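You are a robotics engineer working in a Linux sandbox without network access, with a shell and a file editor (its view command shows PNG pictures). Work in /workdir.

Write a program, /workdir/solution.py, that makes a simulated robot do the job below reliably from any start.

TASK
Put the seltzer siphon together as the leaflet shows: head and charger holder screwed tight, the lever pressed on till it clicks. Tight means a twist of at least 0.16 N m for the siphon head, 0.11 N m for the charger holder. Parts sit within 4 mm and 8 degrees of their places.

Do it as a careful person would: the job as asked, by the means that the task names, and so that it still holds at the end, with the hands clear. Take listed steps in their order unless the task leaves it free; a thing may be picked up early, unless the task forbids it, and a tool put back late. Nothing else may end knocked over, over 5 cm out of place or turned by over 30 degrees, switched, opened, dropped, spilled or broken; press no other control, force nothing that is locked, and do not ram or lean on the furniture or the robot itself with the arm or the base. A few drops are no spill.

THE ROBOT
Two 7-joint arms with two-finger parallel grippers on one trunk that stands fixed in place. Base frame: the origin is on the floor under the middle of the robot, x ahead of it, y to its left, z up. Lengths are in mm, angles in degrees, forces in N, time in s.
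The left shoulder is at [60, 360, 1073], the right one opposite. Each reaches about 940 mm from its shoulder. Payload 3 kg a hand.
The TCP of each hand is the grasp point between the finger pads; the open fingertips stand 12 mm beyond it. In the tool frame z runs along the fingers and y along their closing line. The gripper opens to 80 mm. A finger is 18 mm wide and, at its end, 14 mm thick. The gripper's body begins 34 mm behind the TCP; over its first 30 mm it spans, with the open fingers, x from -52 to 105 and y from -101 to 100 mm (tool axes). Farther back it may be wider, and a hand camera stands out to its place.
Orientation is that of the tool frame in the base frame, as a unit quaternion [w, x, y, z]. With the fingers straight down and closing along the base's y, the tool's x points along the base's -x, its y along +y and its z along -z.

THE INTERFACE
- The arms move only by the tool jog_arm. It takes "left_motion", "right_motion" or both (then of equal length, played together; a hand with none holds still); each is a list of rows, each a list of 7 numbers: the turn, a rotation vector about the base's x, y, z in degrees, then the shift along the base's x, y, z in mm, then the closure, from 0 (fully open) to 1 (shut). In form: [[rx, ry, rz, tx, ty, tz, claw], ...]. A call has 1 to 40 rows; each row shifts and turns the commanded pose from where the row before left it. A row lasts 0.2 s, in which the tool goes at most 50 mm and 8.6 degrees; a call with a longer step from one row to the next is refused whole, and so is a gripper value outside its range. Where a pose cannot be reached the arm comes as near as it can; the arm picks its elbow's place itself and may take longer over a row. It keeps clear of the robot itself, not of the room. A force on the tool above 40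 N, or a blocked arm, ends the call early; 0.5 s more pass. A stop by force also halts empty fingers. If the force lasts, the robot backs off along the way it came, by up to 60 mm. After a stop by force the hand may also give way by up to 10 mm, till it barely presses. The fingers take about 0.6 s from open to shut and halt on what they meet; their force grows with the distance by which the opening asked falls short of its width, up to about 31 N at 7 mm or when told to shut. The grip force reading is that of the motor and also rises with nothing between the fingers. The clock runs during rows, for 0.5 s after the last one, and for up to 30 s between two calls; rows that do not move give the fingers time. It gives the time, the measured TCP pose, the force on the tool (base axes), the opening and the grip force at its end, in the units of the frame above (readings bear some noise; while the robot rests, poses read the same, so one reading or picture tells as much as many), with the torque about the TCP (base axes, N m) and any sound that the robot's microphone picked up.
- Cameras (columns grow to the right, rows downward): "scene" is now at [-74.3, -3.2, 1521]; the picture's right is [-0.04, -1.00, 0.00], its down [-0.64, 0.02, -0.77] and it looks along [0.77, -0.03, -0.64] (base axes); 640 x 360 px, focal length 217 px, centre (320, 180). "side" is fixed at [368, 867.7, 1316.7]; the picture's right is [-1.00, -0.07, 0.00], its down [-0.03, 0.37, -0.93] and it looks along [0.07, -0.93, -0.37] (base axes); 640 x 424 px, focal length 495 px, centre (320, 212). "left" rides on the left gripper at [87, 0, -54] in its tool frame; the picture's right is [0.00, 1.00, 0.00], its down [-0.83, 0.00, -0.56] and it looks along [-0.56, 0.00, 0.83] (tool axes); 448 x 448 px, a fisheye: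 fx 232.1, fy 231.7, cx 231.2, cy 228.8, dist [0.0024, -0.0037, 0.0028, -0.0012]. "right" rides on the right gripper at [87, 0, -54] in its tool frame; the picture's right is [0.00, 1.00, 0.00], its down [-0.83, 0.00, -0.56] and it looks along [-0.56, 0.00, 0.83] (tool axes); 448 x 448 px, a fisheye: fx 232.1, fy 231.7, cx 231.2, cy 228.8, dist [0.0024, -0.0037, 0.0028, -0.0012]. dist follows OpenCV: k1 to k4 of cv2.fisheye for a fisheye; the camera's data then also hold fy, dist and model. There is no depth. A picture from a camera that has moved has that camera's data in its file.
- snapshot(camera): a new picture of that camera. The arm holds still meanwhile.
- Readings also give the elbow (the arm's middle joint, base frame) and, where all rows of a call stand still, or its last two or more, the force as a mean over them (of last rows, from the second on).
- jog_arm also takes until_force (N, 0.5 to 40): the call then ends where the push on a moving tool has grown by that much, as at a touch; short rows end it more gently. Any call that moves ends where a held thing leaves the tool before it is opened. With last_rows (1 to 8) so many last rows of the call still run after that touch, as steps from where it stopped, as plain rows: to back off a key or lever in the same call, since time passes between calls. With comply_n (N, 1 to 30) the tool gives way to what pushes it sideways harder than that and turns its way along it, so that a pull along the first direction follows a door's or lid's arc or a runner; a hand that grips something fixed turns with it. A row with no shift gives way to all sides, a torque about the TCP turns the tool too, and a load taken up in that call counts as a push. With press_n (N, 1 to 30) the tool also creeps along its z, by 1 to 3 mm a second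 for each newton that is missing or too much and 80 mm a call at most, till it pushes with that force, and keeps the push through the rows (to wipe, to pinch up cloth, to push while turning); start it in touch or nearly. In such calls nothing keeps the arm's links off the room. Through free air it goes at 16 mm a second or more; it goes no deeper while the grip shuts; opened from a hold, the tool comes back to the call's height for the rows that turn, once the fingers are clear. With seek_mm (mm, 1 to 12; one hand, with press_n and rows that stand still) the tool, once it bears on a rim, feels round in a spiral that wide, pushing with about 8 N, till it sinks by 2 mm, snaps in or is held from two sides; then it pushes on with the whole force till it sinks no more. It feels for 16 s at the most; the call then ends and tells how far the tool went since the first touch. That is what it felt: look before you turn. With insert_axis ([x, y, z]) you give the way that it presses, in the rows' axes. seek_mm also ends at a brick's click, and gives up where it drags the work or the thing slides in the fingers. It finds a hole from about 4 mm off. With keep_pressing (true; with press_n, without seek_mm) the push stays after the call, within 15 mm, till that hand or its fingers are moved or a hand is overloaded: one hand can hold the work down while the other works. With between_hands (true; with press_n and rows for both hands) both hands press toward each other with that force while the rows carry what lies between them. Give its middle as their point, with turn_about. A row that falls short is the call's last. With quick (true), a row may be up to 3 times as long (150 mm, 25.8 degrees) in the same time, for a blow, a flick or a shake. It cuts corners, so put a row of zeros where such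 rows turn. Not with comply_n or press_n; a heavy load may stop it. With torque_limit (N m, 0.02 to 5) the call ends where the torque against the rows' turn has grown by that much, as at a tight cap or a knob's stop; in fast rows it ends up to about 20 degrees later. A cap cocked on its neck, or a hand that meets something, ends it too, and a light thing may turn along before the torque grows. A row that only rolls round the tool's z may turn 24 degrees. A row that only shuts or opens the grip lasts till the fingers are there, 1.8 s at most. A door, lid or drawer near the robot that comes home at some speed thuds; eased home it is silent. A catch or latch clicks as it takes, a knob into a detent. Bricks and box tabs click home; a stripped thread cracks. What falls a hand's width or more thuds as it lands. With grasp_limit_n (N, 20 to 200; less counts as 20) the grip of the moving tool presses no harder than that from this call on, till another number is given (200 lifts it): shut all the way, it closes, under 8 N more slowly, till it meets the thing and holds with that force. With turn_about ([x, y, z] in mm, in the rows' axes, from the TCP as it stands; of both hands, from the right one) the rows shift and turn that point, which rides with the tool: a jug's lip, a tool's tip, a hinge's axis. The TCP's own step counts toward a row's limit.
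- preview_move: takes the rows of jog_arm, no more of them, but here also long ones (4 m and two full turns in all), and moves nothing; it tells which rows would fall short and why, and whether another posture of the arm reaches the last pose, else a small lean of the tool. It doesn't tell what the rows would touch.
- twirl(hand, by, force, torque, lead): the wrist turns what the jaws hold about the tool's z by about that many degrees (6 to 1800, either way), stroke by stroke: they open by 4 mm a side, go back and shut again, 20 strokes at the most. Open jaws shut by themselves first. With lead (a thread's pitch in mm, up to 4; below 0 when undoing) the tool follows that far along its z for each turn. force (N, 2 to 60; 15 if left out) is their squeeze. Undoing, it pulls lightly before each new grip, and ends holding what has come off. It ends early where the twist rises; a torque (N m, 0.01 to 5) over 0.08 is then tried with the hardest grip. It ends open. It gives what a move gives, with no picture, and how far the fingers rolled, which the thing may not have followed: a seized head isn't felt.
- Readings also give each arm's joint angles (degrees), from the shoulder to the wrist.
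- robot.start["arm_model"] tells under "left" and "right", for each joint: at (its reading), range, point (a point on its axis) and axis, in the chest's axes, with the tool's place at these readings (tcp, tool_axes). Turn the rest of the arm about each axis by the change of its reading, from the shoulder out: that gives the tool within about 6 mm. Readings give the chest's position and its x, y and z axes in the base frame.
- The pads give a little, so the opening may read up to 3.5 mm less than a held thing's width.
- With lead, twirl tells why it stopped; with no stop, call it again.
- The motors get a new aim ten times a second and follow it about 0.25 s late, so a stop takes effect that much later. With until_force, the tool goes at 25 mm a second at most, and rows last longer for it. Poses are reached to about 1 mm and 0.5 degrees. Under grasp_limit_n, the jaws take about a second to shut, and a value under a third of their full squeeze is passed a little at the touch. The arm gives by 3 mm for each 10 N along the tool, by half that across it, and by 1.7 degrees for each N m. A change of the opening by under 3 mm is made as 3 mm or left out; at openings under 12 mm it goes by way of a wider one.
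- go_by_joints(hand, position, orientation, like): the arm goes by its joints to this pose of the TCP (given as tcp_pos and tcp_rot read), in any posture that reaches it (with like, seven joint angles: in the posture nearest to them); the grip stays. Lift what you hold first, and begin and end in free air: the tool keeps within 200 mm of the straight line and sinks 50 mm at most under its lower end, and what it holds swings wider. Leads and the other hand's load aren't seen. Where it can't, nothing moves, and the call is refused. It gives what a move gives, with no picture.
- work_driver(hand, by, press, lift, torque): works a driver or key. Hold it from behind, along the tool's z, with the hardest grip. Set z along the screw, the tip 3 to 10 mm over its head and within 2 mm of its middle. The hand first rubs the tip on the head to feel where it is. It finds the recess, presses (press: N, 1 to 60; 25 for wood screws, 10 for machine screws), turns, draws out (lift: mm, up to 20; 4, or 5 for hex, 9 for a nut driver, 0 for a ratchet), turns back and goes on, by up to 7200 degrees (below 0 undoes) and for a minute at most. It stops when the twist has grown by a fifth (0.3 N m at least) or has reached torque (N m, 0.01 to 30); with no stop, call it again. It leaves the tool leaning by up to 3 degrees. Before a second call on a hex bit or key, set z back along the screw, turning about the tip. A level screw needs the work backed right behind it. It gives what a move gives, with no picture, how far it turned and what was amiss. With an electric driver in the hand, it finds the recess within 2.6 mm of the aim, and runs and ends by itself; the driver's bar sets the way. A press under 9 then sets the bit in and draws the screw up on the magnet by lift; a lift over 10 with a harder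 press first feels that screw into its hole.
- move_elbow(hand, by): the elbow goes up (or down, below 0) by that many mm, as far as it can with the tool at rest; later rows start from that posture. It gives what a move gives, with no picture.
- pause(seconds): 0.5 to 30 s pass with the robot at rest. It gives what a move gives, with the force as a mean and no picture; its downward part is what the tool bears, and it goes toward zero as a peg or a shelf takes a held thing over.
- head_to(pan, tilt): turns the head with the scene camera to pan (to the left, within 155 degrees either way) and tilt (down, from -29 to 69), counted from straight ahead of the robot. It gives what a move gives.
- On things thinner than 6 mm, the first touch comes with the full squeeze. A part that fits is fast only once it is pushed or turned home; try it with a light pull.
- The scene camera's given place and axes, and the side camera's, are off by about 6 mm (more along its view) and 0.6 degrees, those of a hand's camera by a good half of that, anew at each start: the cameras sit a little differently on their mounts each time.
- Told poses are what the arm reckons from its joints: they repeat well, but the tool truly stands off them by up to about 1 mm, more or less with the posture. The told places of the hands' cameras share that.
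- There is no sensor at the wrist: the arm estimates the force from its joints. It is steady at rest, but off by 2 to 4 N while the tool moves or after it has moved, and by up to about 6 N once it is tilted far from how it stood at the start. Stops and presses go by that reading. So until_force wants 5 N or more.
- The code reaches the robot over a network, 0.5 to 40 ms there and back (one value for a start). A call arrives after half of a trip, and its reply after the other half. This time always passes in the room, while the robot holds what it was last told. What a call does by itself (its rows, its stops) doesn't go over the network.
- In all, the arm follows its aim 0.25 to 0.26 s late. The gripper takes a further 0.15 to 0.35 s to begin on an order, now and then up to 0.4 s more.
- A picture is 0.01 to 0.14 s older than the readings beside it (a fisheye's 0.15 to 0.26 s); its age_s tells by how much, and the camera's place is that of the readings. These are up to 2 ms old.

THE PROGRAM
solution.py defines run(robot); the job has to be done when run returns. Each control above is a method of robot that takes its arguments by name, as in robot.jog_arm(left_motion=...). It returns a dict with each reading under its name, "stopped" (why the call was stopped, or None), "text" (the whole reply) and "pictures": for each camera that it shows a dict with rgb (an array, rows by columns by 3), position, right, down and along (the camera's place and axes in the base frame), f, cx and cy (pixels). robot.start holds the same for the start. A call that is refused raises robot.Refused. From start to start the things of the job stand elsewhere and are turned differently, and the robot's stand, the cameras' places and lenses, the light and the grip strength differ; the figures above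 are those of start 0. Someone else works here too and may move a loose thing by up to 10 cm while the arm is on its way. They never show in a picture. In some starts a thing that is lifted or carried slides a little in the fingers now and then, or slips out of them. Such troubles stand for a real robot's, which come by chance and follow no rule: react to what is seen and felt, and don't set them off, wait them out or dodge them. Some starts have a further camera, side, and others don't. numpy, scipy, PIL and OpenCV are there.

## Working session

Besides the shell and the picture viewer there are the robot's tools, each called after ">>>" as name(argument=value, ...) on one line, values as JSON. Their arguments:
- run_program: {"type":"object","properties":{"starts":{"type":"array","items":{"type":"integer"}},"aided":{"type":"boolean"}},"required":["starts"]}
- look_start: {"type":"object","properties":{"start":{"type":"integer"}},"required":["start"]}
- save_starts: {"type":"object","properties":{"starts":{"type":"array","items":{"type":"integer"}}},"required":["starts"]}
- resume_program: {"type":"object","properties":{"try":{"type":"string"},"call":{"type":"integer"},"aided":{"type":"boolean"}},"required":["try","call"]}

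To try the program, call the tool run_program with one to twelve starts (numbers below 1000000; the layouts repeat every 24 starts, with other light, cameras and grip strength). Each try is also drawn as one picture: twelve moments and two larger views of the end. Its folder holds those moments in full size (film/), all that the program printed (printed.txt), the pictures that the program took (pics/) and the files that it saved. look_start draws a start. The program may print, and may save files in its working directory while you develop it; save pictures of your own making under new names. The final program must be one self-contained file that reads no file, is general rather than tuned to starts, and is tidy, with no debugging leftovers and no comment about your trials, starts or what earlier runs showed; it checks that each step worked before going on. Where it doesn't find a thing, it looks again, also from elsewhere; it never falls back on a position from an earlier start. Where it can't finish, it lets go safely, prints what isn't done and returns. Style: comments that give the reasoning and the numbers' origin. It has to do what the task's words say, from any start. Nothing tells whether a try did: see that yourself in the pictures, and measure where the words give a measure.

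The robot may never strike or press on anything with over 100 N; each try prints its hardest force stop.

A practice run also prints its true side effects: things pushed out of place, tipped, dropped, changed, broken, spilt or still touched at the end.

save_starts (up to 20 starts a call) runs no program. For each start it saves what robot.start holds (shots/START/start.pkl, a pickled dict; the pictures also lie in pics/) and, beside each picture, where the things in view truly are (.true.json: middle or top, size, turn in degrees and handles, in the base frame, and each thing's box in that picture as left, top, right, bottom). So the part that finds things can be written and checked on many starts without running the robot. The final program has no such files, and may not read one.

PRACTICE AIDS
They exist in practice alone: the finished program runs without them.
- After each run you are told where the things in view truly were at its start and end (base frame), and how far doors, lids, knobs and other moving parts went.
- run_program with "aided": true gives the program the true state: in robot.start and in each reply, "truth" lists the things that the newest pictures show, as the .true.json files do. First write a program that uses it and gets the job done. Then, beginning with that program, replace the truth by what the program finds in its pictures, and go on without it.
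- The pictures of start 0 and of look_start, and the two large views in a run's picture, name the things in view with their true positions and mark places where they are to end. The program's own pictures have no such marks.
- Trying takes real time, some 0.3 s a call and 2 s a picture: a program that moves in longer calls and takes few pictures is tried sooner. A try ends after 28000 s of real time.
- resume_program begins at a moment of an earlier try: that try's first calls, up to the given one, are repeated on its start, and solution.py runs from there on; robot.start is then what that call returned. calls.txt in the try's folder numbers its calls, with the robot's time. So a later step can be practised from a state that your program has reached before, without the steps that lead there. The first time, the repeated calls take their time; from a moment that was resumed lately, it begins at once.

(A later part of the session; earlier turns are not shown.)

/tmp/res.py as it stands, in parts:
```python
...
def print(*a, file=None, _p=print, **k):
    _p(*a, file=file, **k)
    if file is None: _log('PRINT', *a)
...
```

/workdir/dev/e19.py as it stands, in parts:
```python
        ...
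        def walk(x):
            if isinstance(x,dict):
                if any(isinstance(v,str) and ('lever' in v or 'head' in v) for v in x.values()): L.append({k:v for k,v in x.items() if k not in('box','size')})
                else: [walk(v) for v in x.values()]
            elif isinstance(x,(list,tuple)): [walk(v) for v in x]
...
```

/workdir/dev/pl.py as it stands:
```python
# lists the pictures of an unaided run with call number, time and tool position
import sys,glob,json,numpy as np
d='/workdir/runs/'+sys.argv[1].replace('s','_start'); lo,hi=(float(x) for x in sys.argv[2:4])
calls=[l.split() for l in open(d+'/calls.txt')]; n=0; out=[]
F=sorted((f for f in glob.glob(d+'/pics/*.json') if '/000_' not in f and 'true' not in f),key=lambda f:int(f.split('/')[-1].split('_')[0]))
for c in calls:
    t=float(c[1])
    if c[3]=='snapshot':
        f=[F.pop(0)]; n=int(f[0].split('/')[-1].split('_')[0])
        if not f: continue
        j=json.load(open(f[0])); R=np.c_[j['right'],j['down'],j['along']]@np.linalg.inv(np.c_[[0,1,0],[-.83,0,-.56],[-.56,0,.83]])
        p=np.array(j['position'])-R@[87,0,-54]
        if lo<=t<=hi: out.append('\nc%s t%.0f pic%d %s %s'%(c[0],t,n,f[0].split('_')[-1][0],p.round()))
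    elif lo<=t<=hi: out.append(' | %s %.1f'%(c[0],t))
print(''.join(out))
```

```bash
cd /workdir; python3 dev/pl.py 067s205 100 290 | cut -d'|' -f1 | tr '\n' ';'; echo; python3 dev/pl.py 067s212 100 290 | cut -d'|' -f1| tr '\n' ';'; ls runs/067_start205/pics/*.png | sort -t/ -k4 -n | tail -2;  ls runs/067_start212/pics/*.png | sort -t/ -k4 -n | tail -2; cat dev/mont.py
```

```text
 ;c50 t105 pic62 l [ 634. -121.  976.];c51 t105 pic63 r [ 514. -225. 1013.] ;c53 t108 pic65 l [ 632. -120.  978.];c54 t108 pic66 r [ 514. -225. 1013.] ;c57 t111 pic70 l [ 633. -120.  960.];c58 t111 pic71 r [ 514. -225. 1013.] ;c63 t120 pic77 l [ 625. -112.  974.];c64 t120 pic78 r [ 514. -225. 1013.] ;c68 t130 pic83 l [595.  -8. 839.] ;c71 t135 pic87 l [595.  -8. 752.] ;c77 t145 pic94 l [ 636. -124.  955.];c78 t145 pic95 r [ 557. -264. 1068.] ;c81 t149 pic98 l [ 634. -122.  935.];c82 t149 pic99 r [ 557. -264. 1068.] ;c87 t155 pic105 l [ 635. -122.  975.];c88 t155 pic106 r [ 557. -264. 1068.] ;c92 t166 pic111 l [772. 148. 957.] ;c95 t169 pic114 l [772. 144. 913.] ;c101 t178 pic121 l [ 636. -123. 1119.];c102 t178 pic122 r [ 514. -227. 1022.] ;c105 t182 pic126 l [ 636. -123. 1098.];c106 t182 pic127 r [ 514. -227. 1022.] ;c108 t184 pic129 l [ 635. -122. 1098.];c109 t184 pic130 r [ 514. -227. 1022.] ;c115 t199 pic137 l [ 634. -111.  983.];c116 t199 pic138 r [ 514. -227. 1022.] ;c120 t209 pic143 r [ 651. -242.  839.] ;c123 t214 pic146 r [ 651. -240.  763.] ;c129 t226 pic153 r [ 635. -123.  993.];c130 t226 pic154 l [ 559.   18. 1074.] ;c133 t230 pic157 r [ 635. -119.  973.];c134 t231 pic158 l [ 558.   18. 1074.] ;c137 t234 pic161 r [ 635. -120.  958.];c138 t234 pic162 l [ 559.   18. 1074.] ;c143 t243 pic168 r [ 636. -119.  985.];c144 t243 pic169 l [ 558.   18. 1074.] ;c148 t254 pic174 l [648. -59. 831.]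 ;c154 t266 pic181 r [ 635. -121.  983.] ;c165 t289 pic193 r [ 635. -120.  981.];
 ;c44 t101 pic54 l [809. 209. 793.] ;c50 t111 pic62 l [679.  62. 977.];c51 t111 pic63 r [ 600.  -79. 1049.] ;c54 t114 pic66 l [677.  63. 957.];c55 t114 pic67 r [ 600.  -79. 1049.] ;c60 t124 pic73 l [664.  78. 972.];c61 t124 pic74 r [ 600.  -79. 1049.] ;c65 t134 pic80 r [650. -36. 838.] ;c68 t139 pic83 r [653. -35. 753.] ;c74 t150 pic91 r [680.  60. 957.];c75 t150 pic92 l [ 655.  212. 1064.] ;c78 t153 pic95 r [680.  62. 936.];c79 t153 pic96 l [ 655.  212. 1064.] ;c84 t159 pic102 r [671.  56. 977.];c85 t159 pic103 l [ 655.  212. 1064.] ;c89 t169 pic108 l [813. 152. 957.] ;c92 t173 pic111 l [813. 151. 912.] ;c98 t183 pic118 l [ 681.   63. 1119.];c99 t183 pic119 r [ 600.  -78. 1058.] ;c102 t186 pic122 l [ 681.   61. 1097.];c103 t186 pic123 r [ 599.  -78. 1058.] ;c105 t188 pic125 l [ 681.   61. 1097.];c106 t188 pic126 r [ 599.  -78. 1058.] ;c112 t203 pic134 l [679.  61. 983.];c113 t203 pic135 r [ 600.  -78. 1058.] ;c117 t214 pic140 r [ 823. -149.  839.] ;c120 t219 pic143 r [ 822. -150.  762.] ;c126 t232 pic150 r [679.  60. 992.];c127 t232 pic151 l [ 707.  213. 1073.] ;c130 t236 pic154 r [679.  61. 973.];c131 t236 pic155 l [ 707.  213. 1073.] ;c134 t239 pic158 r [679.  61. 957.];c135 t240 pic159 l [ 707.  213. 1073.] ;c140 t248 pic165 r [670.  62. 983.];c141 t248 pic166 l [ 707.  213. 1073.] ;c145 t260 pic171 l [670. 126. 830.] ;c151 t272 pic178 r [680.  63. 983.] ;runs/067_start205/pics/452_left.png
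runs/067_start205/pics/453_right.png
runs/067_start212/pics/449_left.png
runs/067_start212/pics/450_right.png
import sys,cv2,numpy as np,pickle,os
# usage: mont.py out scale cols [rot] [crop=l,t,r,b] files...
out,scale,cols=sys.argv[1],float(sys.argv[2]),int(sys.argv[3]); fs=sys.argv[4:]
rot=False; crop=None; gam=1
while fs[0]=='rot' or fs[0].startswith(('crop=','gam=')):
    if fs[0]=='rot': rot=True
    elif fs[0].startswith('gam='): gam=float(fs[0][4:])
    else: crop=list(map(int,fs[0][5:].split(',')))
    fs=fs[1:]
ims=[]
for f in fs:
    im=cv2.imread(f) if f.endswith('png') else pickle.load(open(f,'rb'))['pic']['rgb'][:,:,::-1].copy()
    if rot and im.shape[0]==448: im=im[::-1,::-1]
    if crop: im=im[crop[1]:crop[3],crop[0]:crop[2]]
    im=cv2.resize(im,None,fx=scale,fy=scale,interpolation=cv2.INTER_CUBIC if scale>1 else cv2.INTER_AREA)
    if gam!=1: im=(255*(im/255.)**gam).astype(np.uint8)
    cv2.putText(im,'/'.join(f.split('/')[-2:])[-34:],(3,14),0,.45,(0,255,255)); ims.append(im)
H=max(i.shape[0] for i in ims); W=max(i.shape[1] for i in ims)
ims=[cv2.copyMakeBorder(i,0,H-i.shape[0],0,W-i.shape[1],0) for i in ims]
while len(ims)%cols: ims.append(np.zeros_like(ims[0]))
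cv2.imwrite(out,np.vstack([np.hstack(ims[i:i+cols]) for i in range(0,len(ims),cols)]))
```

```bash
cd /workdir; A=runs/067_start205/pics; B=runs/067_start212/pics; python3 dev/mont.py dev/v.png 2 4 rot crop=140,140,300,300 gam=0.7 $A/158_left.png $A/162_left.png $A/452_left.png $A/453_right.png $B/155_left.png $B/159_left.png $B/449_left.png $B/450_right.png
```

```text
(no output)
```

View /workdir/dev/v.png

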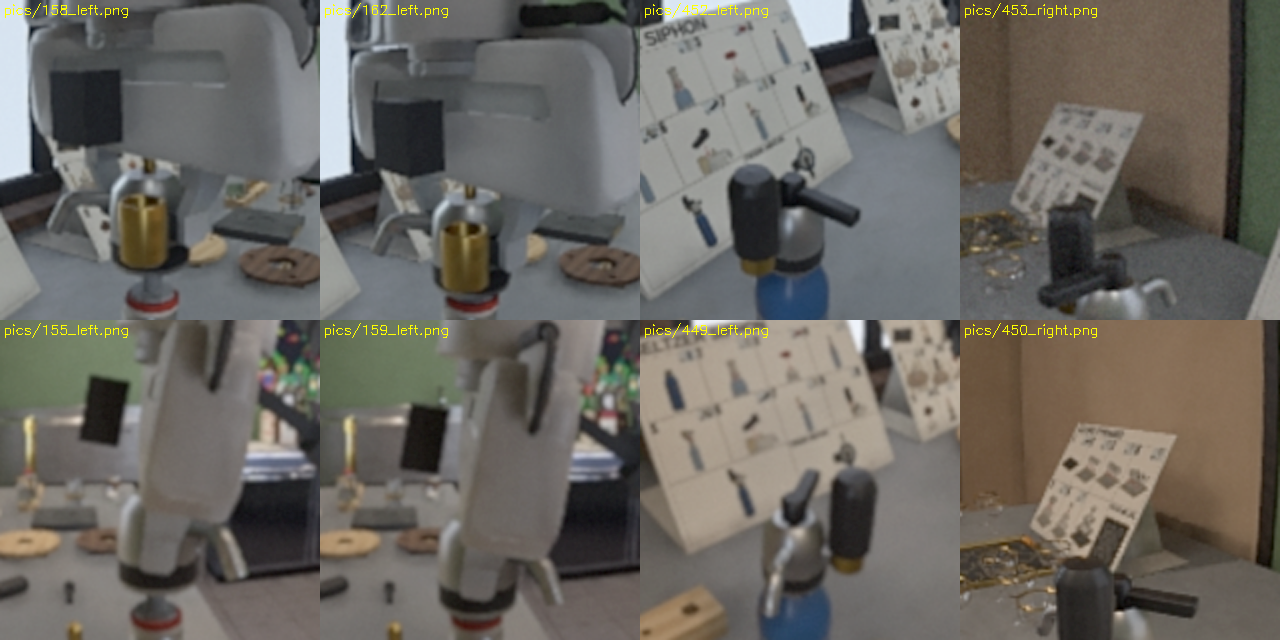

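```bash
cd /workdir; cmp solution.py dev/solution_067.py && echo same; grep -n -i -E "truth|aided|open\(|pickle|imwrite|debug|todo|trial|earlier run|start [0-9]|practice|sleep" solution.py; grep -n "print(" solution.py; python3 -m pyflakes solution.py 2>&1 | head; python3 - <<'E'
import ast,re
s=open('solution.py').read(); t=ast.parse(s)
names={n.name for n in ast.walk(t) if isinstance(n,(ast.FunctionDef,ast.ClassDef))}|{x.id for n in t.body if isinstance(n,ast.Assign) for x in ast.walk(n) if isinstance(x,ast.Name) and isinstance(x.ctx,ast.Store)}
print('unused:',[n for n in names if len(re.findall(r'\b'+n+r'\b',s))<2], len(s.split('\n')))
E
```

```text
same
2217:        print(f"The {name} is tight: {twist:.2f} N m after {self.turned[name]:.0f} degrees.")
2312:                print(f"{name}: {trouble}")
2323:                print(f"The hands aren't clear: {trouble}")
2347:        print(f"Giving up: {error!r}")
2349:    print("Not done: " + "; ".join(to_do) if to_do else "The siphon is put together.")
python3.13: No module named pyflakes
unused: ['run'] 2350
```

>>> run_program(starts=[216,217,218,219,220,221,222,223,224,225,226,227])

```text
start 216: the program ran to its end; ended at 680 s after 361 calls; force stops 0; side effects: none; picture: runs/068_start216/film.png
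truly, at the start (base frame, mm): siphon body middle [806.0, -127.0, 819.0], turned 88.0 degrees; neck sleeve middle [830.0, 164.0, 779.0], turned -88.0 degrees; red seal middle [717.0, -38.0, 752.0], turned -102.0 degrees; riser tube middle [831.0, 109.0, 825.0], turned -88.0 degrees; soda charger middle [701.0, 162.0, 762.0], turned -98.0 degrees; siphon head middle [845.0, -272.0, 762.0], turned 6.0 degrees; siphon lever middle [708.0, -307.0, 738.0], turned -167.0 degrees; charger holder middle [841.0, -33.0, 746.0], turned 176.0 degrees; gold-rimmed coupe middle [685.0, 400.0, 774.0], turned -90.0 degrees; gold-rimmed coupe middle [785.0, 305.0, 774.0], turned -90.0 degrees
truly, at the end (base frame, mm): siphon body middle [681.0, 41.0, 819.0], turned 131.0 degrees; neck sleeve middle [681.0, 40.0, 882.0], turned -78.0 degrees; red seal middle [680.0, 42.0, 914.0], turned -177.0 degrees; riser tube middle [682.0, 41.0, 846.0], turned -104.0 degrees; soda charger middle [668.0, 78.0, 950.0], turned -94.0 degrees; siphon head middle [695.0, 60.0, 928.0], turned 20.0 degrees; siphon lever middle [662.0, 33.0, 959.0], turned 21.0 degrees; charger holder middle [668.0, 78.0, 962.0], turned -106.0 degrees; gold-rimmed coupe middle [685.0, 400.0, 774.0], turned -90.0 degrees; gold-rimmed coupe middle [685.0, 495.0, 774.0], turned -90.0 degrees; gold-rimmed coupe middle [785.0, 400.0, 774.0], turned -90.0 degrees; gold-rimmed coupe middle [785.0, 495.0, 774.0], turned -90.0 degrees; gold-rimmed coupe middle [785.0, 305.0, 774.0], turned -90.0 degrees
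The head is tight: 0.50 N m after 720 degrees.
The holder is tight: 0.46 N m after 723 degrees.
The siphon is put together.

start 217: the program ran to its end; ended at 769 s after 298 calls; force stops 0; side effects: ss seal on the floor; picture: runs/068_start217/film.png
truly, at the start (base frame, mm): siphon body middle [680.0, 179.0, 819.0], turned -62.0 degrees; neck sleeve middle [824.0, 193.0, 779.0], turned -81.0 degrees; red seal middle [607.0, 28.0, 752.0], turned -105.0 degrees; riser tube middle [832.0, 139.0, 825.0], turned -81.0 degrees; soda charger middle [782.0, -88.0, 762.0], turned -5.0 degrees; siphon head middle [728.0, -274.0, 762.0], turned 157.0 degrees; siphon lever middle [875.0, -193.0, 738.0], turned -82.0 degrees; charger holder middle [777.0, -379.0, 746.0], turned -56.0 degrees; gold-rimmed coupe middle [735.0, 355.0, 774.0], turned -90.0 degrees; gold-rimmed coupe middle [635.0, 450.0, 774.0], turned -90.0 degrees; gold-rimmed coupe middle [735.0, 450.0, 774.0], turned -90.0 degrees; gold-rimmed coupe middle [635.0, 545.0, 774.0], turned -90.0 degrees; gold-rimmed coupe middle [835.0, 450.0, 774.0], turned -90.0 degrees; gold-rimmed coupe middle [735.0, 545.0, 774.0], turned -90.0 degrees
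truly, at the end (base frame, mm): siphon body middle [699.0, -2.0, 819.0], turned -62.0 degrees; neck sleeve middle [699.0, -3.0, 882.0], turned -62.0 degrees; red seal middle [195.0, -171.0, 17.0], turned 31.0 degrees; riser tube middle [832.0, 139.0, 825.0], turned -82.0 degrees; soda charger middle [782.0, -88.0, 762.0], turned -5.0 degrees; siphon head middle [728.0, -274.0, 762.0], turned 157.0 degrees; siphon lever middle [875.0, -193.0, 738.0], turned -82.0 degrees; charger holder middle [777.0, -379.0, 746.0], turned -56.0 degrees; gold-rimmed coupe middle [635.0, 450.0, 774.0], turned -90.0 degrees; gold-rimmed coupe middle [635.0, 545.0, 774.0], turned -90.0 degrees; gold-rimmed coupe middle [735.0, 355.0, 774.0], turned -90.0 degrees; gold-rimmed coupe middle [735.0, 450.0, 774.0], turned -90.0 degrees; gold-rimmed coupe middle [735.0, 545.0, 774.0], turned -90.0 degrees; dark shelf ring middle [660.0, -600.0, 747.0], turned -90.0 degrees; shelf rest middle [660.0, -600.0, 736.0], turned -90.0 degrees
seal: the seal isn't to be seen on the siphon
seal: the seal is nowhere to be seen
seal: the seal is nowhere to be seen
seal: the seal is nowhere to be seen
Not done: lay the seal on; push the riser tube in; set the head on; screw the head tight; press the lever on; put the charger in; set the holder on; screw the holder tight; see that all sits in its place

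start 218: the program ran to its end; ended at 689 s after 270 calls; force stops 0; side effects: ss seal on the floor; picture: runs/068_start218/film.png
truly, at the start (base frame, mm): siphon body middle [597.0, -19.0, 819.0], turned -67.0 degrees; neck sleeve middle [845.0, 64.0, 779.0], turned -102.0 degrees; red seal middle [726.0, 55.0, 752.0], turned -76.0 degrees; riser tube middle [835.0, 9.0, 825.0], turned -102.0 degrees; soda charger middle [676.0, -172.0, 762.0], turned -17.0 degrees; siphon head middle [724.0, -83.0, 762.0], turned -166.0 degrees; siphon lever middle [817.0, -146.0, 738.0], turned 74.0 degrees; charger holder middle [788.0, -219.0, 746.0], turned 162.0 degrees; gold-rimmed coupe middle [735.0, 305.0, 774.0], turned -90.0 degrees; gold-rimmed coupe middle [635.0, 400.0, 774.0], turned -90.0 degrees; drying peg middle [726.0, 55.0, 743.0], turned -76.0 degrees; gold-rimmed coupe middle [735.0, 400.0, 774.0], turned -90.0 degrees; gold-rimmed coupe middle [635.0, 495.0, 774.0], turned -90.0 degrees; drying block middle [834.0, 10.0, 750.0], turned -102.0 degrees
truly, at the end (base frame, mm): siphon body middle [597.0, -19.0, 819.0], turned -67.0 degrees; neck sleeve middle [597.0, -19.0, 882.0], turned -100.0 degrees; red seal middle [928.0, 111.0, 17.0], turned -7.0 degrees; riser tube middle [834.0, 10.0, 825.0], turned -102.0 degrees; soda charger middle [676.0, -172.0, 762.0], turned -17.0 degrees; siphon head middle [724.0, -83.0, 762.0], turned -166.0 degrees; siphon lever middle [817.0, -146.0, 738.0], turned 74.0 degrees; charger holder middle [788.0, -219.0, 746.0], turned 162.0 degrees; gold-rimmed coupe middle [635.0, 400.0, 774.0], turned -90.0 degrees; gold-rimmed coupe middle [635.0, 495.0, 774.0], turned -90.0 degrees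; gold-rimmed coupe middle [735.0, 400.0, 774.0], turned -90.0 degrees; gold-rimmed coupe middle [735.0, 495.0, 774.0], turned -90.0 degrees; gold-rimmed coupe middle [735.0, 305.0, 774.0], turned -90.0 degrees
seal: the left hand didn't arrive: stopped in row 11 (left hand): the held thing left the tool; the commanded pose is now the measured one
seal: the seal is nowhere to be seen
seal: the seal is nowhere to be seen
seal: the seal is nowhere to be seen
Not done: lay the seal on; push the riser tube in; set the head on; screw the head tight; press the lever on; put the charger in; set the holder on; screw the holder tight; see that all sits in its place

start 219: the program ran to its end; ended at 628 s after 328 calls; force stops 0; side effects: none; picture: runs/068_start219/film.png
truly, at the start (base frame, mm): siphon body middle [609.0, 140.0, 819.0], turned 47.0 degrees; neck sleeve middle [815.0, 180.0, 779.0], turned -112.0 degrees; red seal middle [632.0, -2.0, 752.0], turned -83.0 degrees; riser tube middle [796.0, 127.0, 825.0], turned -112.0 degrees; soda charger middle [880.0, -132.0, 762.0], turned 17.0 degrees; siphon head middle [718.0, -53.0, 762.0], turned 93.0 degrees; siphon lever middle [752.0, -198.0, 738.0], turned 179.0 degrees; charger holder middle [748.0, -333.0, 746.0], turned -111.0 degrees; gold-rimmed coupe middle [735.0, 355.0, 774.0], turned -90.0 degrees; gold-rimmed coupe middle [635.0, 450.0, 774.0], turned -90.0 degrees; gold-rimmed coupe middle [735.0, 450.0, 774.0], turned -90.0 degrees
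truly, at the end (base frame, mm): siphon body middle [610.0, 138.0, 819.0], turned 46.0 degrees; neck sleeve middle [609.0, 138.0, 882.0], turned -117.0 degrees; red seal middle [609.0, 138.0, 914.0], turned -78.0 degrees; riser tube middle [610.0, 138.0, 846.0], turned -138.0 degrees; soda charger middle [571.0, 144.0, 950.0], turned 23.0 degrees; siphon head middle [599.0, 159.0, 928.0], turned 83.0 degrees; siphon lever middle [607.0, 117.0, 959.0], turned 82.0 degrees; charger holder middle [571.0, 143.0, 962.0], turned -37.0 degrees; gold-rimmed coupe middle [635.0, 450.0, 774.0], turned -90.0 degrees; gold-rimmed coupe middle [635.0, 545.0, 774.0], turned -90.0 degrees; gold-rimmed coupe middle [735.0, 355.0, 774.0], turned -90.0 degrees; gold-rimmed coupe middle [735.0, 450.0, 774.0], turned -90.0 degrees; gold-rimmed coupe middle [735.0, 545.0, 774.0], turned -90.0 degrees; dark shelf ring middle [660.0, -600.0, 747.0], turned -90.0 degrees; shelf rest middle [660.0, -600.0, 736.0], turned -90.0 degrees
The head is tight: 0.52 N m after 717 degrees.
The holder is tight: 0.38 N m after 735 degrees.
The siphon is put together.

start 220: the program ran to its end; ended at 665 s after 349 calls; force stops 0; side effects: none; picture: runs/068_start220/film.png
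truly, at the start (base frame, mm): siphon body middle [752.0, -95.0, 819.0], turned 120.0 degrees; neck sleeve middle [854.0, 127.0, 779.0], turned -106.0 degrees; red seal middle [646.0, 36.0, 752.0], turned -121.0 degrees; riser tube middle [839.0, 74.0, 825.0], turned -106.0 degrees; soda charger middle [580.0, -49.0, 762.0], turned 50.0 degrees; siphon head middle [779.0, -313.0, 762.0], turned -134.0 degrees; siphon lever middle [599.0, -270.0, 738.0], turned 10.0 degrees; charger holder middle [601.0, -121.0, 746.0], turned -49.0 degrees; gold-rimmed coupe middle [735.0, 305.0, 774.0], turned -90.0 degrees; gold-rimmed coupe middle [635.0, 400.0, 774.0], turned -90.0 degrees; gold-rimmed coupe middle [735.0, 400.0, 774.0], turned -90.0 degrees; drying peg middle [646.0, 36.0, 743.0], turned -121.0 degrees; gold-rimmed coupe middle [835.0, 400.0, 774.0], turned -90.0 degrees; gold-rimmed coupe middle [635.0, 495.0, 774.0], turned -90.0 degrees; drying block middle [839.0, 74.0, 750.0], turned -106.0 degrees; gold-rimmed coupe middle [735.0, 495.0, 774.0], turned -90.0 degrees
truly, at the end (base frame, mm): siphon body middle [700.0, -39.0, 819.0], turned 157.0 degrees; neck sleeve middle [699.0, -40.0, 882.0], turned -128.0 degrees; red seal middle [700.0, -41.0, 914.0], turned -127.0 degrees; riser tube middle [700.0, -40.0, 846.0], turned -127.0 degrees; soda charger middle [728.0, -67.0, 950.0], turned 55.0 degrees; siphon head middle [696.0, -62.0, 928.0], turned -135.0 degrees; siphon lever middle [714.0, -24.0, 959.0], turned -134.0 degrees; charger holder middle [728.0, -67.0, 962.0], turned 166.0 degrees; gold-rimmed coupe middle [635.0, 400.0, 774.0], turned -90.0 degrees; gold-rimmed coupe middle [635.0, 495.0, 774.0], turned -90.0 degrees; gold-rimmed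 coupe middle [735.0, 400.0, 774.0], turned -90.0 degrees; gold-rimmed coupe middle [735.0, 305.0, 774.0], turned -90.0 degrees; gold-rimmed coupe middle [735.0, 495.0, 774.0], turned -90.0 degrees
The head is tight: 0.41 N m after 718 degrees.
The holder is tight: 0.40 N m after 747 degrees.
The siphon is put together.

start 221: the program ran to its end; ended at 709 s after 368 calls; force stops 0; side effects: none; picture: runs/068_start221/film.png
truly, at the start (base frame, mm): siphon body middle [765.0, -4.0, 819.0], turned -49.0 degrees; neck sleeve middle [766.0, 212.0, 779.0], turned -67.0 degrees; red seal middle [662.0, 47.0, 752.0], turned -117.0 degrees; riser tube middle [788.0, 162.0, 825.0], turned -67.0 degrees; soda charger middle [823.0, -91.0, 762.0], turned -166.0 degrees; siphon head middle [651.0, -91.0, 762.0], turned -178.0 degrees; siphon lever middle [687.0, 147.0, 738.0], turned -61.0 degrees; charger holder middle [765.0, -147.0, 746.0], turned -75.0 degrees; gold-rimmed coupe middle [735.0, 405.0, 774.0], turned -90.0 degrees; gold-rimmed coupe middle [635.0, 500.0, 774.0], turned -90.0 degrees; gold-rimmed coupe middle [735.0, 500.0, 774.0], turned -90.0 degrees; drying block middle [788.0, 162.0, 750.0], turned -67.0 degrees; drying peg middle [662.0, 47.0, 743.0], turned -117.0 degrees
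truly, at the end (base frame, mm): siphon body middle [620.0, -17.0, 819.0], turned -59.0 degrees; neck sleeve middle [620.0, -18.0, 882.0], turned -59.0 degrees; red seal middle [619.0, -18.0, 914.0], turned -121.0 degrees; riser tube middle [619.0, -18.0, 846.0], turned -101.0 degrees; siphon head middle [599.0, -7.0, 928.0], turned 119.0 degrees; siphon lever middle [631.0, -35.0, 959.0], turned 119.0 degrees; charger holder middle [586.0, -36.0, 962.0], turned -142.0 degrees; gold-rimmed coupe middle [635.0, 500.0, 774.0], turned -90.0 degrees; gold-rimmed coupe middle [735.0, 405.0, 774.0], turned -90.0 degrees; gold-rimmed coupe middle [635.0, 595.0, 774.0], turned -90.0 degrees; gold-rimmed coupe middle [735.0, 500.0, 774.0], turned -90.0 degrees; dark shelf ring middle [660.0, -550.0, 747.0], turned -90.0 degrees; shelf rest middle [660.0, -550.0, 736.0], turned -90.0 degrees; gold-rimmed coupe middle [735.0, 595.0, 774.0], turned -90.0 degrees
The head is tight: 0.43 N m after 726 degrees.
The holder is tight: 0.45 N m after 751 degrees.
The siphon is put together.

start 222: the program ran to its end; ended at 873 s after 440 calls; force stops 0; side effects: none; picture: runs/068_start222/film.png
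truly, at the start (base frame, mm): siphon body middle [805.0, -63.0, 819.0], turned -105.0 degrees; neck sleeve middle [813.0, 153.0, 779.0], turned -94.0 degrees; red seal middle [736.0, 56.0, 752.0], turned -104.0 degrees; riser tube middle [810.0, 98.0, 825.0], turned -94.0 degrees; soda charger middle [671.0, -74.0, 762.0], turned 125.0 degrees; siphon head middle [776.0, -308.0, 762.0], turned 43.0 degrees; siphon lever middle [655.0, 6.0, 738.0], turned 177.0 degrees; charger holder middle [696.0, -141.0, 746.0], turned -9.0 degrees; gold-rimmed coupe middle [735.0, 355.0, 774.0], turned -90.0 degrees; gold-rimmed coupe middle [635.0, 450.0, 774.0], turned -90.0 degrees; gold-rimmed coupe middle [735.0, 450.0, 774.0], turned -90.0 degrees; drying peg middle [736.0, 56.0, 743.0], turned -104.0 degrees; gold-rimmed coupe middle [635.0, 545.0, 774.0], turned -90.0 degrees; drying block middle [809.0, 98.0, 750.0], turned -94.0 degrees; gold-rimmed coupe middle [835.0, 450.0, 774.0], turned -90.0 degrees; gold-rimmed coupe middle [735.0, 545.0, 774.0], turned -90.0 degrees
truly, at the end (base frame, mm): siphon body middle [594.0, 186.0, 819.0], turned -117.0 degrees; neck sleeve middle [594.0, 185.0, 882.0], turned -8.0 degrees; red seal middle [592.0, 186.0, 914.0], turned -114.0 degrees; riser tube middle [593.0, 185.0, 846.0], turned -110.0 degrees; soda charger middle [572.0, 218.0, 950.0], turned 147.0 degrees; siphon head middle [602.0, 208.0, 928.0], turned 34.0 degrees; siphon lever middle [576.0, 174.0, 959.0], turned 34.0 degrees; charger holder middle [572.0, 218.0, 962.0], turned -87.0 degrees; gold-rimmed coupe middle [635.0, 450.0, 774.0], turned -90.0 degrees; gold-rimmed coupe middle [635.0, 545.0, 774.0], turned -90.0 degrees; gold-rimmed coupe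 middle [735.0, 355.0, 774.0], turned -90.0 degrees; gold-rimmed coupe middle [735.0, 450.0, 774.0], turned -90.0 degrees; gold-rimmed coupe middle [735.0, 545.0, 774.0], turned -90.0 degrees; dark shelf ring middle [660.0, -600.0, 747.0], turned -90.0 degrees; shelf rest middle [660.0, -600.0, 736.0], turned -90.0 degrees
sleeve: the left hand didn't arrive: stopped in row 12 (left hand): the held thing left the tool; the commanded pose is now the measured one
sleeve: the fingers didn't close on the sleeve as they should
The head is tight: 0.56 N m after 730 degrees.
The holder is tight: 0.45 N m after 741 degrees.
The siphon is put together.

start 223: the program ran to its end; ended at 679 s after 355 calls; force stops 1, the hardest at 40 N; side effects: none; picture: runs/068_start223/film.png
truly, at the start (base frame, mm): siphon body middle [720.0, -72.0, 819.0], turned -124.0 degrees; neck sleeve middle [799.0, 183.0, 779.0], turned -53.0 degrees; red seal middle [644.0, 92.0, 752.0], turned -108.0 degrees; riser tube middle [833.0, 139.0, 825.0], turned -53.0 degrees; soda charger middle [620.0, 12.0, 762.0], turned -113.0 degrees; siphon head middle [736.0, -220.0, 762.0], turned -149.0 degrees; siphon lever middle [726.0, -395.0, 738.0], turned 42.0 degrees; charger holder middle [852.0, -247.0, 746.0], turned 51.0 degrees; drying peg middle [644.0, 92.0, 743.0], turned -108.0 degrees; gold-rimmed coupe middle [735.0, 355.0, 774.0], turned -90.0 degrees
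truly, at the end (base frame, mm): siphon body middle [716.0, 2.0, 819.0], turned -128.0 degrees; neck sleeve middle [717.0, 1.0, 882.0], turned -32.0 degrees; red seal middle [717.0, 1.0, 914.0], turned -89.0 degrees; riser tube middle [717.0, 1.0, 846.0], turned -44.0 degrees; soda charger middle [738.0, -31.0, 950.0], turned -152.0 degrees; siphon head middle [708.0, -20.0, 928.0], turned -147.0 degrees; siphon lever middle [734.0, 13.0, 959.0], turned -147.0 degrees; charger holder middle [738.0, -31.0, 962.0], turned -94.0 degrees; gold-rimmed coupe middle [635.0, 450.0, 774.0], turned -90.0 degrees; gold-rimmed coupe middle [635.0, 545.0, 774.0], turned -90.0 degrees; gold-rimmed coupe middle [735.0, 355.0, 774.0], turned -90.0 degrees; gold-rimmed coupe middle [735.0, 450.0, 774.0], turned -90.0 degrees; gold-rimmed coupe middle [735.0, 545.0, 774.0], turned -90.0 degrees; dark shelf ring middle [660.0, -600.0, 747.0], turned -90.0 degrees; shelf rest middle [660.0, -600.0, 736.0], turned -90.0 degrees
The head is tight: 0.62 N m after 725 degrees.
The holder is tight: 0.40 N m after 723 degrees.
The siphon is put together.

start 224: the program ran to its end; ended at 685 s after 359 calls; force stops 0; side effects: none; picture: runs/068_start224/film.png
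truly, at the start (base frame, mm): siphon body middle [649.0, -304.0, 819.0], turned 19.0 degrees; neck sleeve middle [768.0, 67.0, 779.0], turned -67.0 degrees; red seal middle [682.0, 49.0, 752.0], turned -84.0 degrees; riser tube middle [789.0, 17.0, 825.0], turned -67.0 degrees; soda charger middle [828.0, 151.0, 762.0], turned -146.0 degrees; siphon head middle [796.0, -277.0, 762.0], turned 94.0 degrees; siphon lever middle [685.0, -161.0, 738.0], turned 66.0 degrees; charger holder middle [776.0, -113.0, 746.0], turned 11.0 degrees
truly, at the end (base frame, mm): siphon body middle [598.0, 159.0, 819.0], turned 110.0 degrees; neck sleeve middle [596.0, 159.0, 882.0], turned -70.0 degrees; red seal middle [596.0, 159.0, 914.0], turned -88.0 degrees; riser tube middle [597.0, 160.0, 846.0], turned -61.0 degrees; soda charger middle [559.0, 153.0, 950.0], turned -105.0 degrees; siphon head middle [581.0, 176.0, 928.0], turned 99.0 degrees; siphon lever middle [600.0, 138.0, 959.0], turned 98.0 degrees; charger holder middle [558.0, 153.0, 962.0], turned -172.0 degrees; gold-rimmed coupe middle [635.0, 450.0, 774.0], turned -90.0 degrees; gold-rimmed coupe middle [635.0, 545.0, 774.0], turned -90.0 degrees; gold-rimmed coupe middle [735.0, 355.0, 774.0], turned -90.0 degrees; gold-rimmed coupe middle [735.0, 450.0, 774.0], turned -90.0 degrees; gold-rimmed coupe middle [735.0, 545.0, 774.0], turned -90.0 degrees; dark shelf ring middle [660.0, -600.0, 747.0], turned -90.0 degrees; shelf rest middle [660.0, -600.0, 736.0], turned -90.0 degrees
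The head is tight: 0.60 N m after 715 degrees.
The holder is tight: 0.42 N m after 732 degrees.
The siphon is put together.

start 225: the program ran to its end; ended at 675 s after 362 calls; force stops 0; side effects: none; picture: runs/068_start225/film.png
truly, at the start (base frame, mm): siphon body middle [613.0, 20.0, 819.0], turned 87.0 degrees; neck sleeve middle [884.0, 193.0, 779.0], turned -100.0 degrees; red seal middle [685.0, 70.0, 752.0], turned -87.0 degrees; riser tube middle [875.0, 138.0, 825.0], turned -100.0 degrees; soda charger middle [735.0, -68.0, 762.0], turned -179.0 degrees; siphon head middle [765.0, -149.0, 762.0], turned 96.0 degrees; siphon lever middle [681.0, -40.0, 738.0], turned 75.0 degrees; charger holder middle [646.0, -170.0, 746.0], turned -37.0 degrees; drying peg middle [685.0, 70.0, 743.0], turned -87.0 degrees; gold-rimmed coupe middle [735.0, 355.0, 774.0], turned -90.0 degrees; gold-rimmed coupe middle [635.0, 450.0, 774.0], turned -90.0 degrees
truly, at the end (base frame, mm): siphon body middle [599.0, 156.0, 819.0], turned 85.0 degrees; neck sleeve middle [599.0, 156.0, 882.0], turned -95.0 degrees; red seal middle [598.0, 156.0, 914.0], turned -96.0 degrees; riser tube middle [599.0, 155.0, 847.0], turned -95.0 degrees; soda charger middle [559.0, 155.0, 950.0], turned -178.0 degrees; siphon head middle [584.0, 175.0, 928.0], turned 92.0 degrees; siphon lever middle [599.0, 135.0, 959.0], turned 91.0 degrees; charger holder middle [559.0, 155.0, 962.0], turned -150.0 degrees; gold-rimmed coupe middle [635.0, 450.0, 774.0], turned -90.0 degrees; gold-rimmed coupe middle [635.0, 545.0, 774.0], turned -90.0 degrees; gold-rimmed coupe middle [735.0, 355.0, 774.0], turned -90.0 degrees; gold-rimmed coupe middle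 [735.0, 450.0, 774.0], turned -90.0 degrees; gold-rimmed coupe middle [735.0, 545.0, 774.0], turned -90.0 degrees; dark shelf ring middle [660.0, -600.0, 747.0], turned -90.0 degrees; shelf rest middle [660.0, -600.0, 736.0], turned -90.0 degrees
truly, parts that move: light switch rocker turns from -7 (shut) to 7 (open) degrees: 7 at the start, 7 to 7 on the way, 7 at the end
The head is tight: 0.64 N m after 719 degrees.
The holder is tight: 0.41 N m after 722 degrees.
The siphon is put together.

start 226: the program ran to its end; ended at 1158 s after 568 calls; force stops 0; side effects: none; picture: runs/068_start226/film.png
truly, at the start (base frame, mm): siphon body middle [792.0, -172.0, 819.0], turned -55.0 degrees; neck sleeve middle [897.0, 142.0, 779.0], turned -87.0 degrees; red seal middle [670.0, 16.0, 752.0], turned -50.0 degrees; riser tube middle [899.0, 87.0, 825.0], turned -87.0 degrees; soda charger middle [806.0, -94.0, 762.0], turned -158.0 degrees; siphon head middle [760.0, -408.0, 762.0], turned 163.0 degrees; siphon lever middle [747.0, -70.0, 738.0], turned -109.0 degrees; charger holder middle [655.0, -269.0, 746.0], turned -66.0 degrees; gold-rimmed coupe middle [685.0, 400.0, 774.0], turned -90.0 degrees; gold-rimmed coupe middle [785.0, 305.0, 774.0], turned -90.0 degrees; drying peg middle [670.0, 16.0, 743.0], turned -50.0 degrees; gold-rimmed coupe middle [785.0, 400.0, 774.0], turned -90.0 degrees; gold-rimmed coupe middle [685.0, 495.0, 774.0], turned -90.0 degrees
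truly, at the end (base frame, mm): siphon body middle [646.0, 98.0, 819.0], turned -57.0 degrees; neck sleeve middle [645.0, 99.0, 882.0], turned -134.0 degrees; red seal middle [646.0, 99.0, 914.0], turned -108.0 degrees; riser tube middle [647.0, 98.0, 846.0], turned -111.0 degrees; soda charger middle [617.0, 126.0, 950.0], turned -151.0 degrees; siphon head middle [649.0, 121.0, 928.0], turned 45.0 degrees; siphon lever middle [630.0, 83.0, 959.0], turned 45.0 degrees; charger holder middle [617.0, 126.0, 962.0], turned -95.0 degrees; gold-rimmed coupe middle [685.0, 400.0, 774.0], turned -90.0 degrees; gold-rimmed coupe middle [685.0, 495.0, 774.0], turned -90.0 degrees; gold-rimmed coupe middle [785.0, 400.0, 774.0], turned -90.0 degrees; gold-rimmed coupe middle [785.0, 305.0, 774.0], turned -90.0 degrees; gold-rimmed coupe middle [785.0, 495.0, 774.0], turned -90.0 degrees
head: the right hand didn't arrive: stopped in row 4 (right hand): the held thing left the tool; the commanded pose is now the measured one
head: the right hand didn't arrive: stopped in row 13 (right hand): the held thing left the tool; the commanded pose is now the measured one
The head is tight: 0.37 N m after 718 degrees.
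lever: the right hand didn't arrive: stopped in row 5 (right hand): the held thing left the tool; the commanded pose is now the measured one
lever: the right hand didn't arrive: stopped in row 14 (right hand): the held thing left the tool; the commanded pose is now the measured one
The holder is tight: 0.38 N m after 721 degrees.
The siphon is put together.

start 227: the program ran to its end; ended at 654 s after 336 calls; force stops 0; side effects: none; picture: runs/068_start227/film.png
truly, at the start (base frame, mm): siphon body middle [773.0, -188.0, 819.0], turned -16.0 degrees; neck sleeve middle [771.0, 63.0, 779.0], turned -87.0 degrees; red seal middle [631.0, -161.0, 752.0], turned -117.0 degrees; riser tube middle [774.0, 8.0, 825.0], turned -87.0 degrees; soda charger middle [830.0, -269.0, 762.0], turned -20.0 degrees; siphon head middle [709.0, -462.0, 762.0], turned -144.0 degrees; siphon lever middle [630.0, -330.0, 738.0], turned -164.0 degrees; charger holder middle [725.0, -305.0, 746.0], turned 148.0 degrees; gold-rimmed coupe middle [735.0, 255.0, 774.0], turned -90.0 degrees; gold-rimmed coupe middle [635.0, 350.0, 774.0], turned -90.0 degrees; drying block middle [774.0, 8.0, 750.0], turned -87.0 degrees
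truly, at the end (base frame, mm): siphon body middle [659.0, 0.0, 819.0], turned 33.0 degrees; neck sleeve middle [659.0, 0.0, 882.0], turned -123.0 degrees; red seal middle [659.0, 0.0, 914.0], turned -131.0 degrees; riser tube middle [660.0, 0.0, 846.0], turned -75.0 degrees; soda charger middle [691.0, 21.0, 950.0], turned 44.0 degrees; siphon head middle [681.0, -9.0, 928.0], turned -57.0 degrees; siphon lever middle [647.0, 17.0, 959.0], turned -55.0 degrees; charger holder middle [692.0, 22.0, 962.0], turned -111.0 degrees; gold-rimmed coupe middle [635.0, 445.0, 774.0], turned -90.0 degrees; gold-rimmed coupe middle [635.0, 350.0, 774.0], turned -90.0 degrees; gold-rimmed coupe middle [735.0, 445.0, 774.0], turned -90.0 degrees; gold-rimmed coupe middle [735.0, 350.0, 774.0], turned -90.0 degrees; gold-rimmed coupe middle [735.0, 255.0, 774.0], turned -90.0 degrees; drying peg middle [631.0, -161.0, 743.0], turned -117.0 degrees
The head is tight: 0.65 N m after 732 degrees.
The holder is tight: 0.48 N m after 728 degrees.
The siphon is put together.
```

```bash
cd /workdir; python3 dev/pl.py 068s217 120 200
```

```text
 | 63 120.7 | 64 122.0 | 65 125.9
c66 t126 pic82 r [608.  30. 838.] | 67 126.8 | 68 130.9
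c69 t131 pic85 r [608.  29. 754.] | 70 131.7 | 71 133.3 | 72 134.4 | 73 139.5 | 74 143.5
c75 t144 pic93 r [702.  -2. 956.]
c76 t144 pic94 l [ 727.  151. 1066.] | 77 144.6 | 78 146.5
c79 t147 pic97 r [701.  -1. 936.]
c80 t147 pic98 l [ 726.  151. 1066.] | 81 147.6 | 82 149.8 | 83 151.3 | 84 153.1
c85 t153 pic104 r [702.  -1. 976.]
c86 t153 pic105 l [ 726.  151. 1066.] | 87 156.8 | 88 159.8 | 89 161.0 | 90 164.1
c91 t164 pic111 l [ 691.  151. 1050.] | 92 167.3
c93 t167 pic113 l [ 691.  150. 1050.] | 94 171.2
c95 t171 pic116 l [ 690.  150. 1050.] | 96 174.0
c97 t174 pic118 l [ 730.    0. 1050.] | 98 179.0 | 99 180.5 | 100 182.0 | 101 185.2
c102 t185 pic124 r [ 690. -331. 1050.] | 103 188.4
c104 t188 pic126 r [ 691. -330. 1051.] | 105 192.2
c106 t192 pic129 r [ 690. -330. 1051.] | 107 195.0
c108 t195 pic131 r [ 739. -169. 1051.]
```

```bash
cd /workdir; A=runs/068_start217/pics; python3 dev/mont.py /tmp/a.png 1.5 4 rot crop=115,20,315,220 gam=0.7 $A/085_right.png $A/093_right.png $A/097_right.png $A/104_right.png; python3 dev/mont.py /tmp/b.png 3 4 rot crop=167,220,267,320 gam=0.7 $A/094_left.png $A/094_left.png $A/098_left.png $A/105_left.png; python3 -c "
import cv2,numpy as np
cv2.imwrite('dev/v.png',np.vstack([cv2.imread('/tmp/a.png'),cv2.imread('/tmp/b.png')]))"
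```

```text
(no output)
```

View /workdir/dev/v.png

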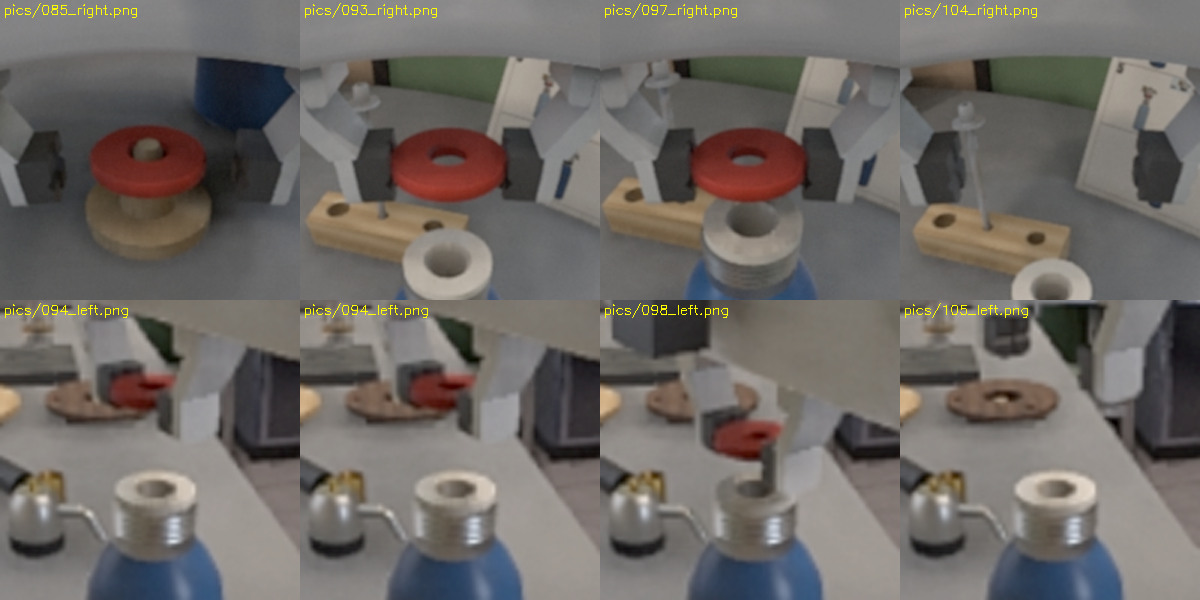

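```bash
cd /workdir; cat > solution.py <<'E'
import numpy as np
def tr(r):
    t=r.get('truth'); t=t.get('things',[]) if isinstance(t,dict) else t
    return [(x['name'][-4:],x['centre'],x['tilt']) for x in t if x['name'] in('red seal','neck sleeve')]
def run(robot):
    r=robot.start; print(r['right_tcp_pos'],r['right_opening'],r['right_grip_force'],r['right_contact_force'],r.get('stopped'))
    print(tr(robot.snapshot(camera='left')))
    r=robot.jog_arm(right_motion=[[0]*6+[1-53.9/80]]*3); print(r['right_tcp_pos'],r['right_opening'],r.get('heard'))
    print(tr(robot.snapshot(camera='left')))
E
```

```text
(no output)
```

>>> resume_program(try="068_start217", call=82, aided=true)

```text
start 217: the program ran to its end; ended at 151 s after 3 calls; force stops 0; side effects: ss seal on the floor; picture: runs/069_start217/film.png
truly, at the start (base frame, mm): siphon body middle [680.0, 179.0, 819.0], turned -62.0 degrees; neck sleeve middle [824.0, 193.0, 779.0], turned -81.0 degrees; red seal middle [607.0, 28.0, 752.0], turned -105.0 degrees; riser tube middle [832.0, 139.0, 825.0], turned -81.0 degrees; soda charger middle [782.0, -88.0, 762.0], turned -5.0 degrees; siphon head middle [728.0, -274.0, 762.0], turned 157.0 degrees; siphon lever middle [875.0, -193.0, 738.0], turned -82.0 degrees; charger holder middle [777.0, -379.0, 746.0], turned -56.0 degrees; gold-rimmed coupe middle [735.0, 355.0, 774.0], turned -90.0 degrees; gold-rimmed coupe middle [635.0, 450.0, 774.0], turned -90.0 degrees; gold-rimmed coupe middle [735.0, 450.0, 774.0], turned -90.0 degrees; gold-rimmed coupe middle [635.0, 545.0, 774.0], turned -90.0 degrees; gold-rimmed coupe middle [835.0, 450.0, 774.0], turned -90.0 degrees; gold-rimmed coupe middle [735.0, 545.0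, 774.0], turned -90.0 degrees
truly, at the end (base frame, mm): siphon body middle [699.0, -2.0, 819.0], turned -62.0 degrees; neck sleeve middle [699.0, -3.0, 882.0], turned -62.0 degrees; red seal middle [648.0, 120.0, 747.0], turned 32.0 degrees; riser tube middle [832.0, 139.0, 825.0], turned -82.0 degrees; soda charger middle [782.0, -88.0, 762.0], turned -5.0 degrees; siphon head middle [728.0, -274.0, 762.0], turned 157.0 degrees; siphon lever middle [875.0, -193.0, 738.0], turned -82.0 degrees; charger holder middle [777.0, -379.0, 746.0], turned -56.0 degrees; drying peg middle [607.0, 28.0, 743.0], turned -105.0 degrees; drying block middle [832.0, 139.0, 750.0], turned -81.0 degrees; gold-rimmed coupe middle [735.0, 355.0, 774.0], turned -90.0 degrees; leaflet middle [1058.0, -119.0, 863.0], turned -95.0 degrees; gold-rimmed coupe middle [735.0, 450.0, 774.0], turned -90.0 degrees; gold-rimmed coupe middle [635.0, 450.0, 774.0], turned -90.0 degrees; gold-rimmed coupe middle [835.0, 450.0, 774.0], turned -90.0 degrees
[699.8, -1.7, 924.7] 32.2 25.2 [0.1, 0.3, -1.1] None
[('eeve', [699.0, -3.0, 882.0], 0), ('seal', [699.0, -2.0, 924.0], 0)]
[699.8, -1.7, 924.7] 54.0 thud
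[('eeve', [699.0, -3.0, 882.0], 0), ('seal', [653.0, 123.0, 747.0], 91)]
```

```bash
cd /workdir; cp dev/solution_067.py solution.py; grep -n -i -A3 '"seal"\|"sleeve"\|"bottle"\|^FINGER\|^BELLY\|"peg"\|SEAL_ON_PEG' src/b_shapes.py | cut -c1-130 | head -40
```

```text
117:BELLY = Solid(BLUE, [(0, 0), (31, 0), (31, 122.5), (29.7, 131.5), (27.2, 140), (17, 156), (0, 156)])
118-SHAPES = {
119-    "belly": Shape(BELLY),
120:    "bottle": Shape(BELLY, Solid(GREY, rod(17, 156, 177.6, 14.3))),
121:    "sleeve": Shape(
122-        Solid(GREY, [(8.4, 0), (12.75, 0), (12.75, 55), (16.5, 55), (16.5, 59), (8.4, 59)])),
123:    "seal": Shape(Solid(RED, rod(16, 0, 5, 5.5))),
124-    "tube": Shape(
125-        Solid(GREY, [(0, 0), (4, 0), (4, 159.5), (13.6, 159.5), (13.6, 162), (5.9, 162),
126-                     (5.9, 177.6), (0, 177.6)])),
--
145:    "peg": Shape(
146-        Solid(WOOD, [(0, 0), (20, 0), (20, 6), (9, 6), (9, 20), (4, 20), (4, 27), (0, 27)])),
147-}
148-# A finger, with x outward from the face of its pad and z as in the tool frame. Only the
--
150:FINGER = Shape(
151-    Solid(BLACK, [(0, -4.8), (9, -4.8), (9, 10), (0, 10)], width=18.4),
152-    Solid(GREY, [(9.2, 10), (9.2, -8), (17, -21), (17, -40), (25, -40), (25, -21), (14, -4),
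153-                 (14, 10)], width=18),
```

```bash
cd /workdir; grep -h "inspect seal" runs/0[3-6]*/log.txt | grep -o "off \[[^]]*\]" | python3 -c "
import sys,numpy as np
v=np.array([[float(x) for x in l[5:-2].split()] for l in sys.stdin]); d=np.sort(np.hypot(v[:,0],v[:,1])); print(len(d),np.percentile(d,[25,50,75,90]).round(1),d[-12:].round(1))"
cat > solution.py <<'E'
import numpy as np
def tr(r):
    t=r.get('truth'); t=t.get('things',[]) if isinstance(t,dict) else t
    return [(x['centre'],x['tilt']) for x in t if x['name'] in('red seal',)]
def run(robot):
    for o in (31,34.2,37.4,40.6,44,54):
        r=robot.jog_arm(right_motion=[[0]*6+[1-o/80]]*3)
        print(o,r['right_tcp_pos'],r['right_opening'],r['right_grip_force'],r.get('heard'),tr(robot.snapshot(camera='right')))
E
```

```text
121 [0.3 0.5 0.9 3.6] [4.3 4.6 5.  5.2 5.4 5.4 5.7 5.7 6.2 6.6 7.2 8.1]
```

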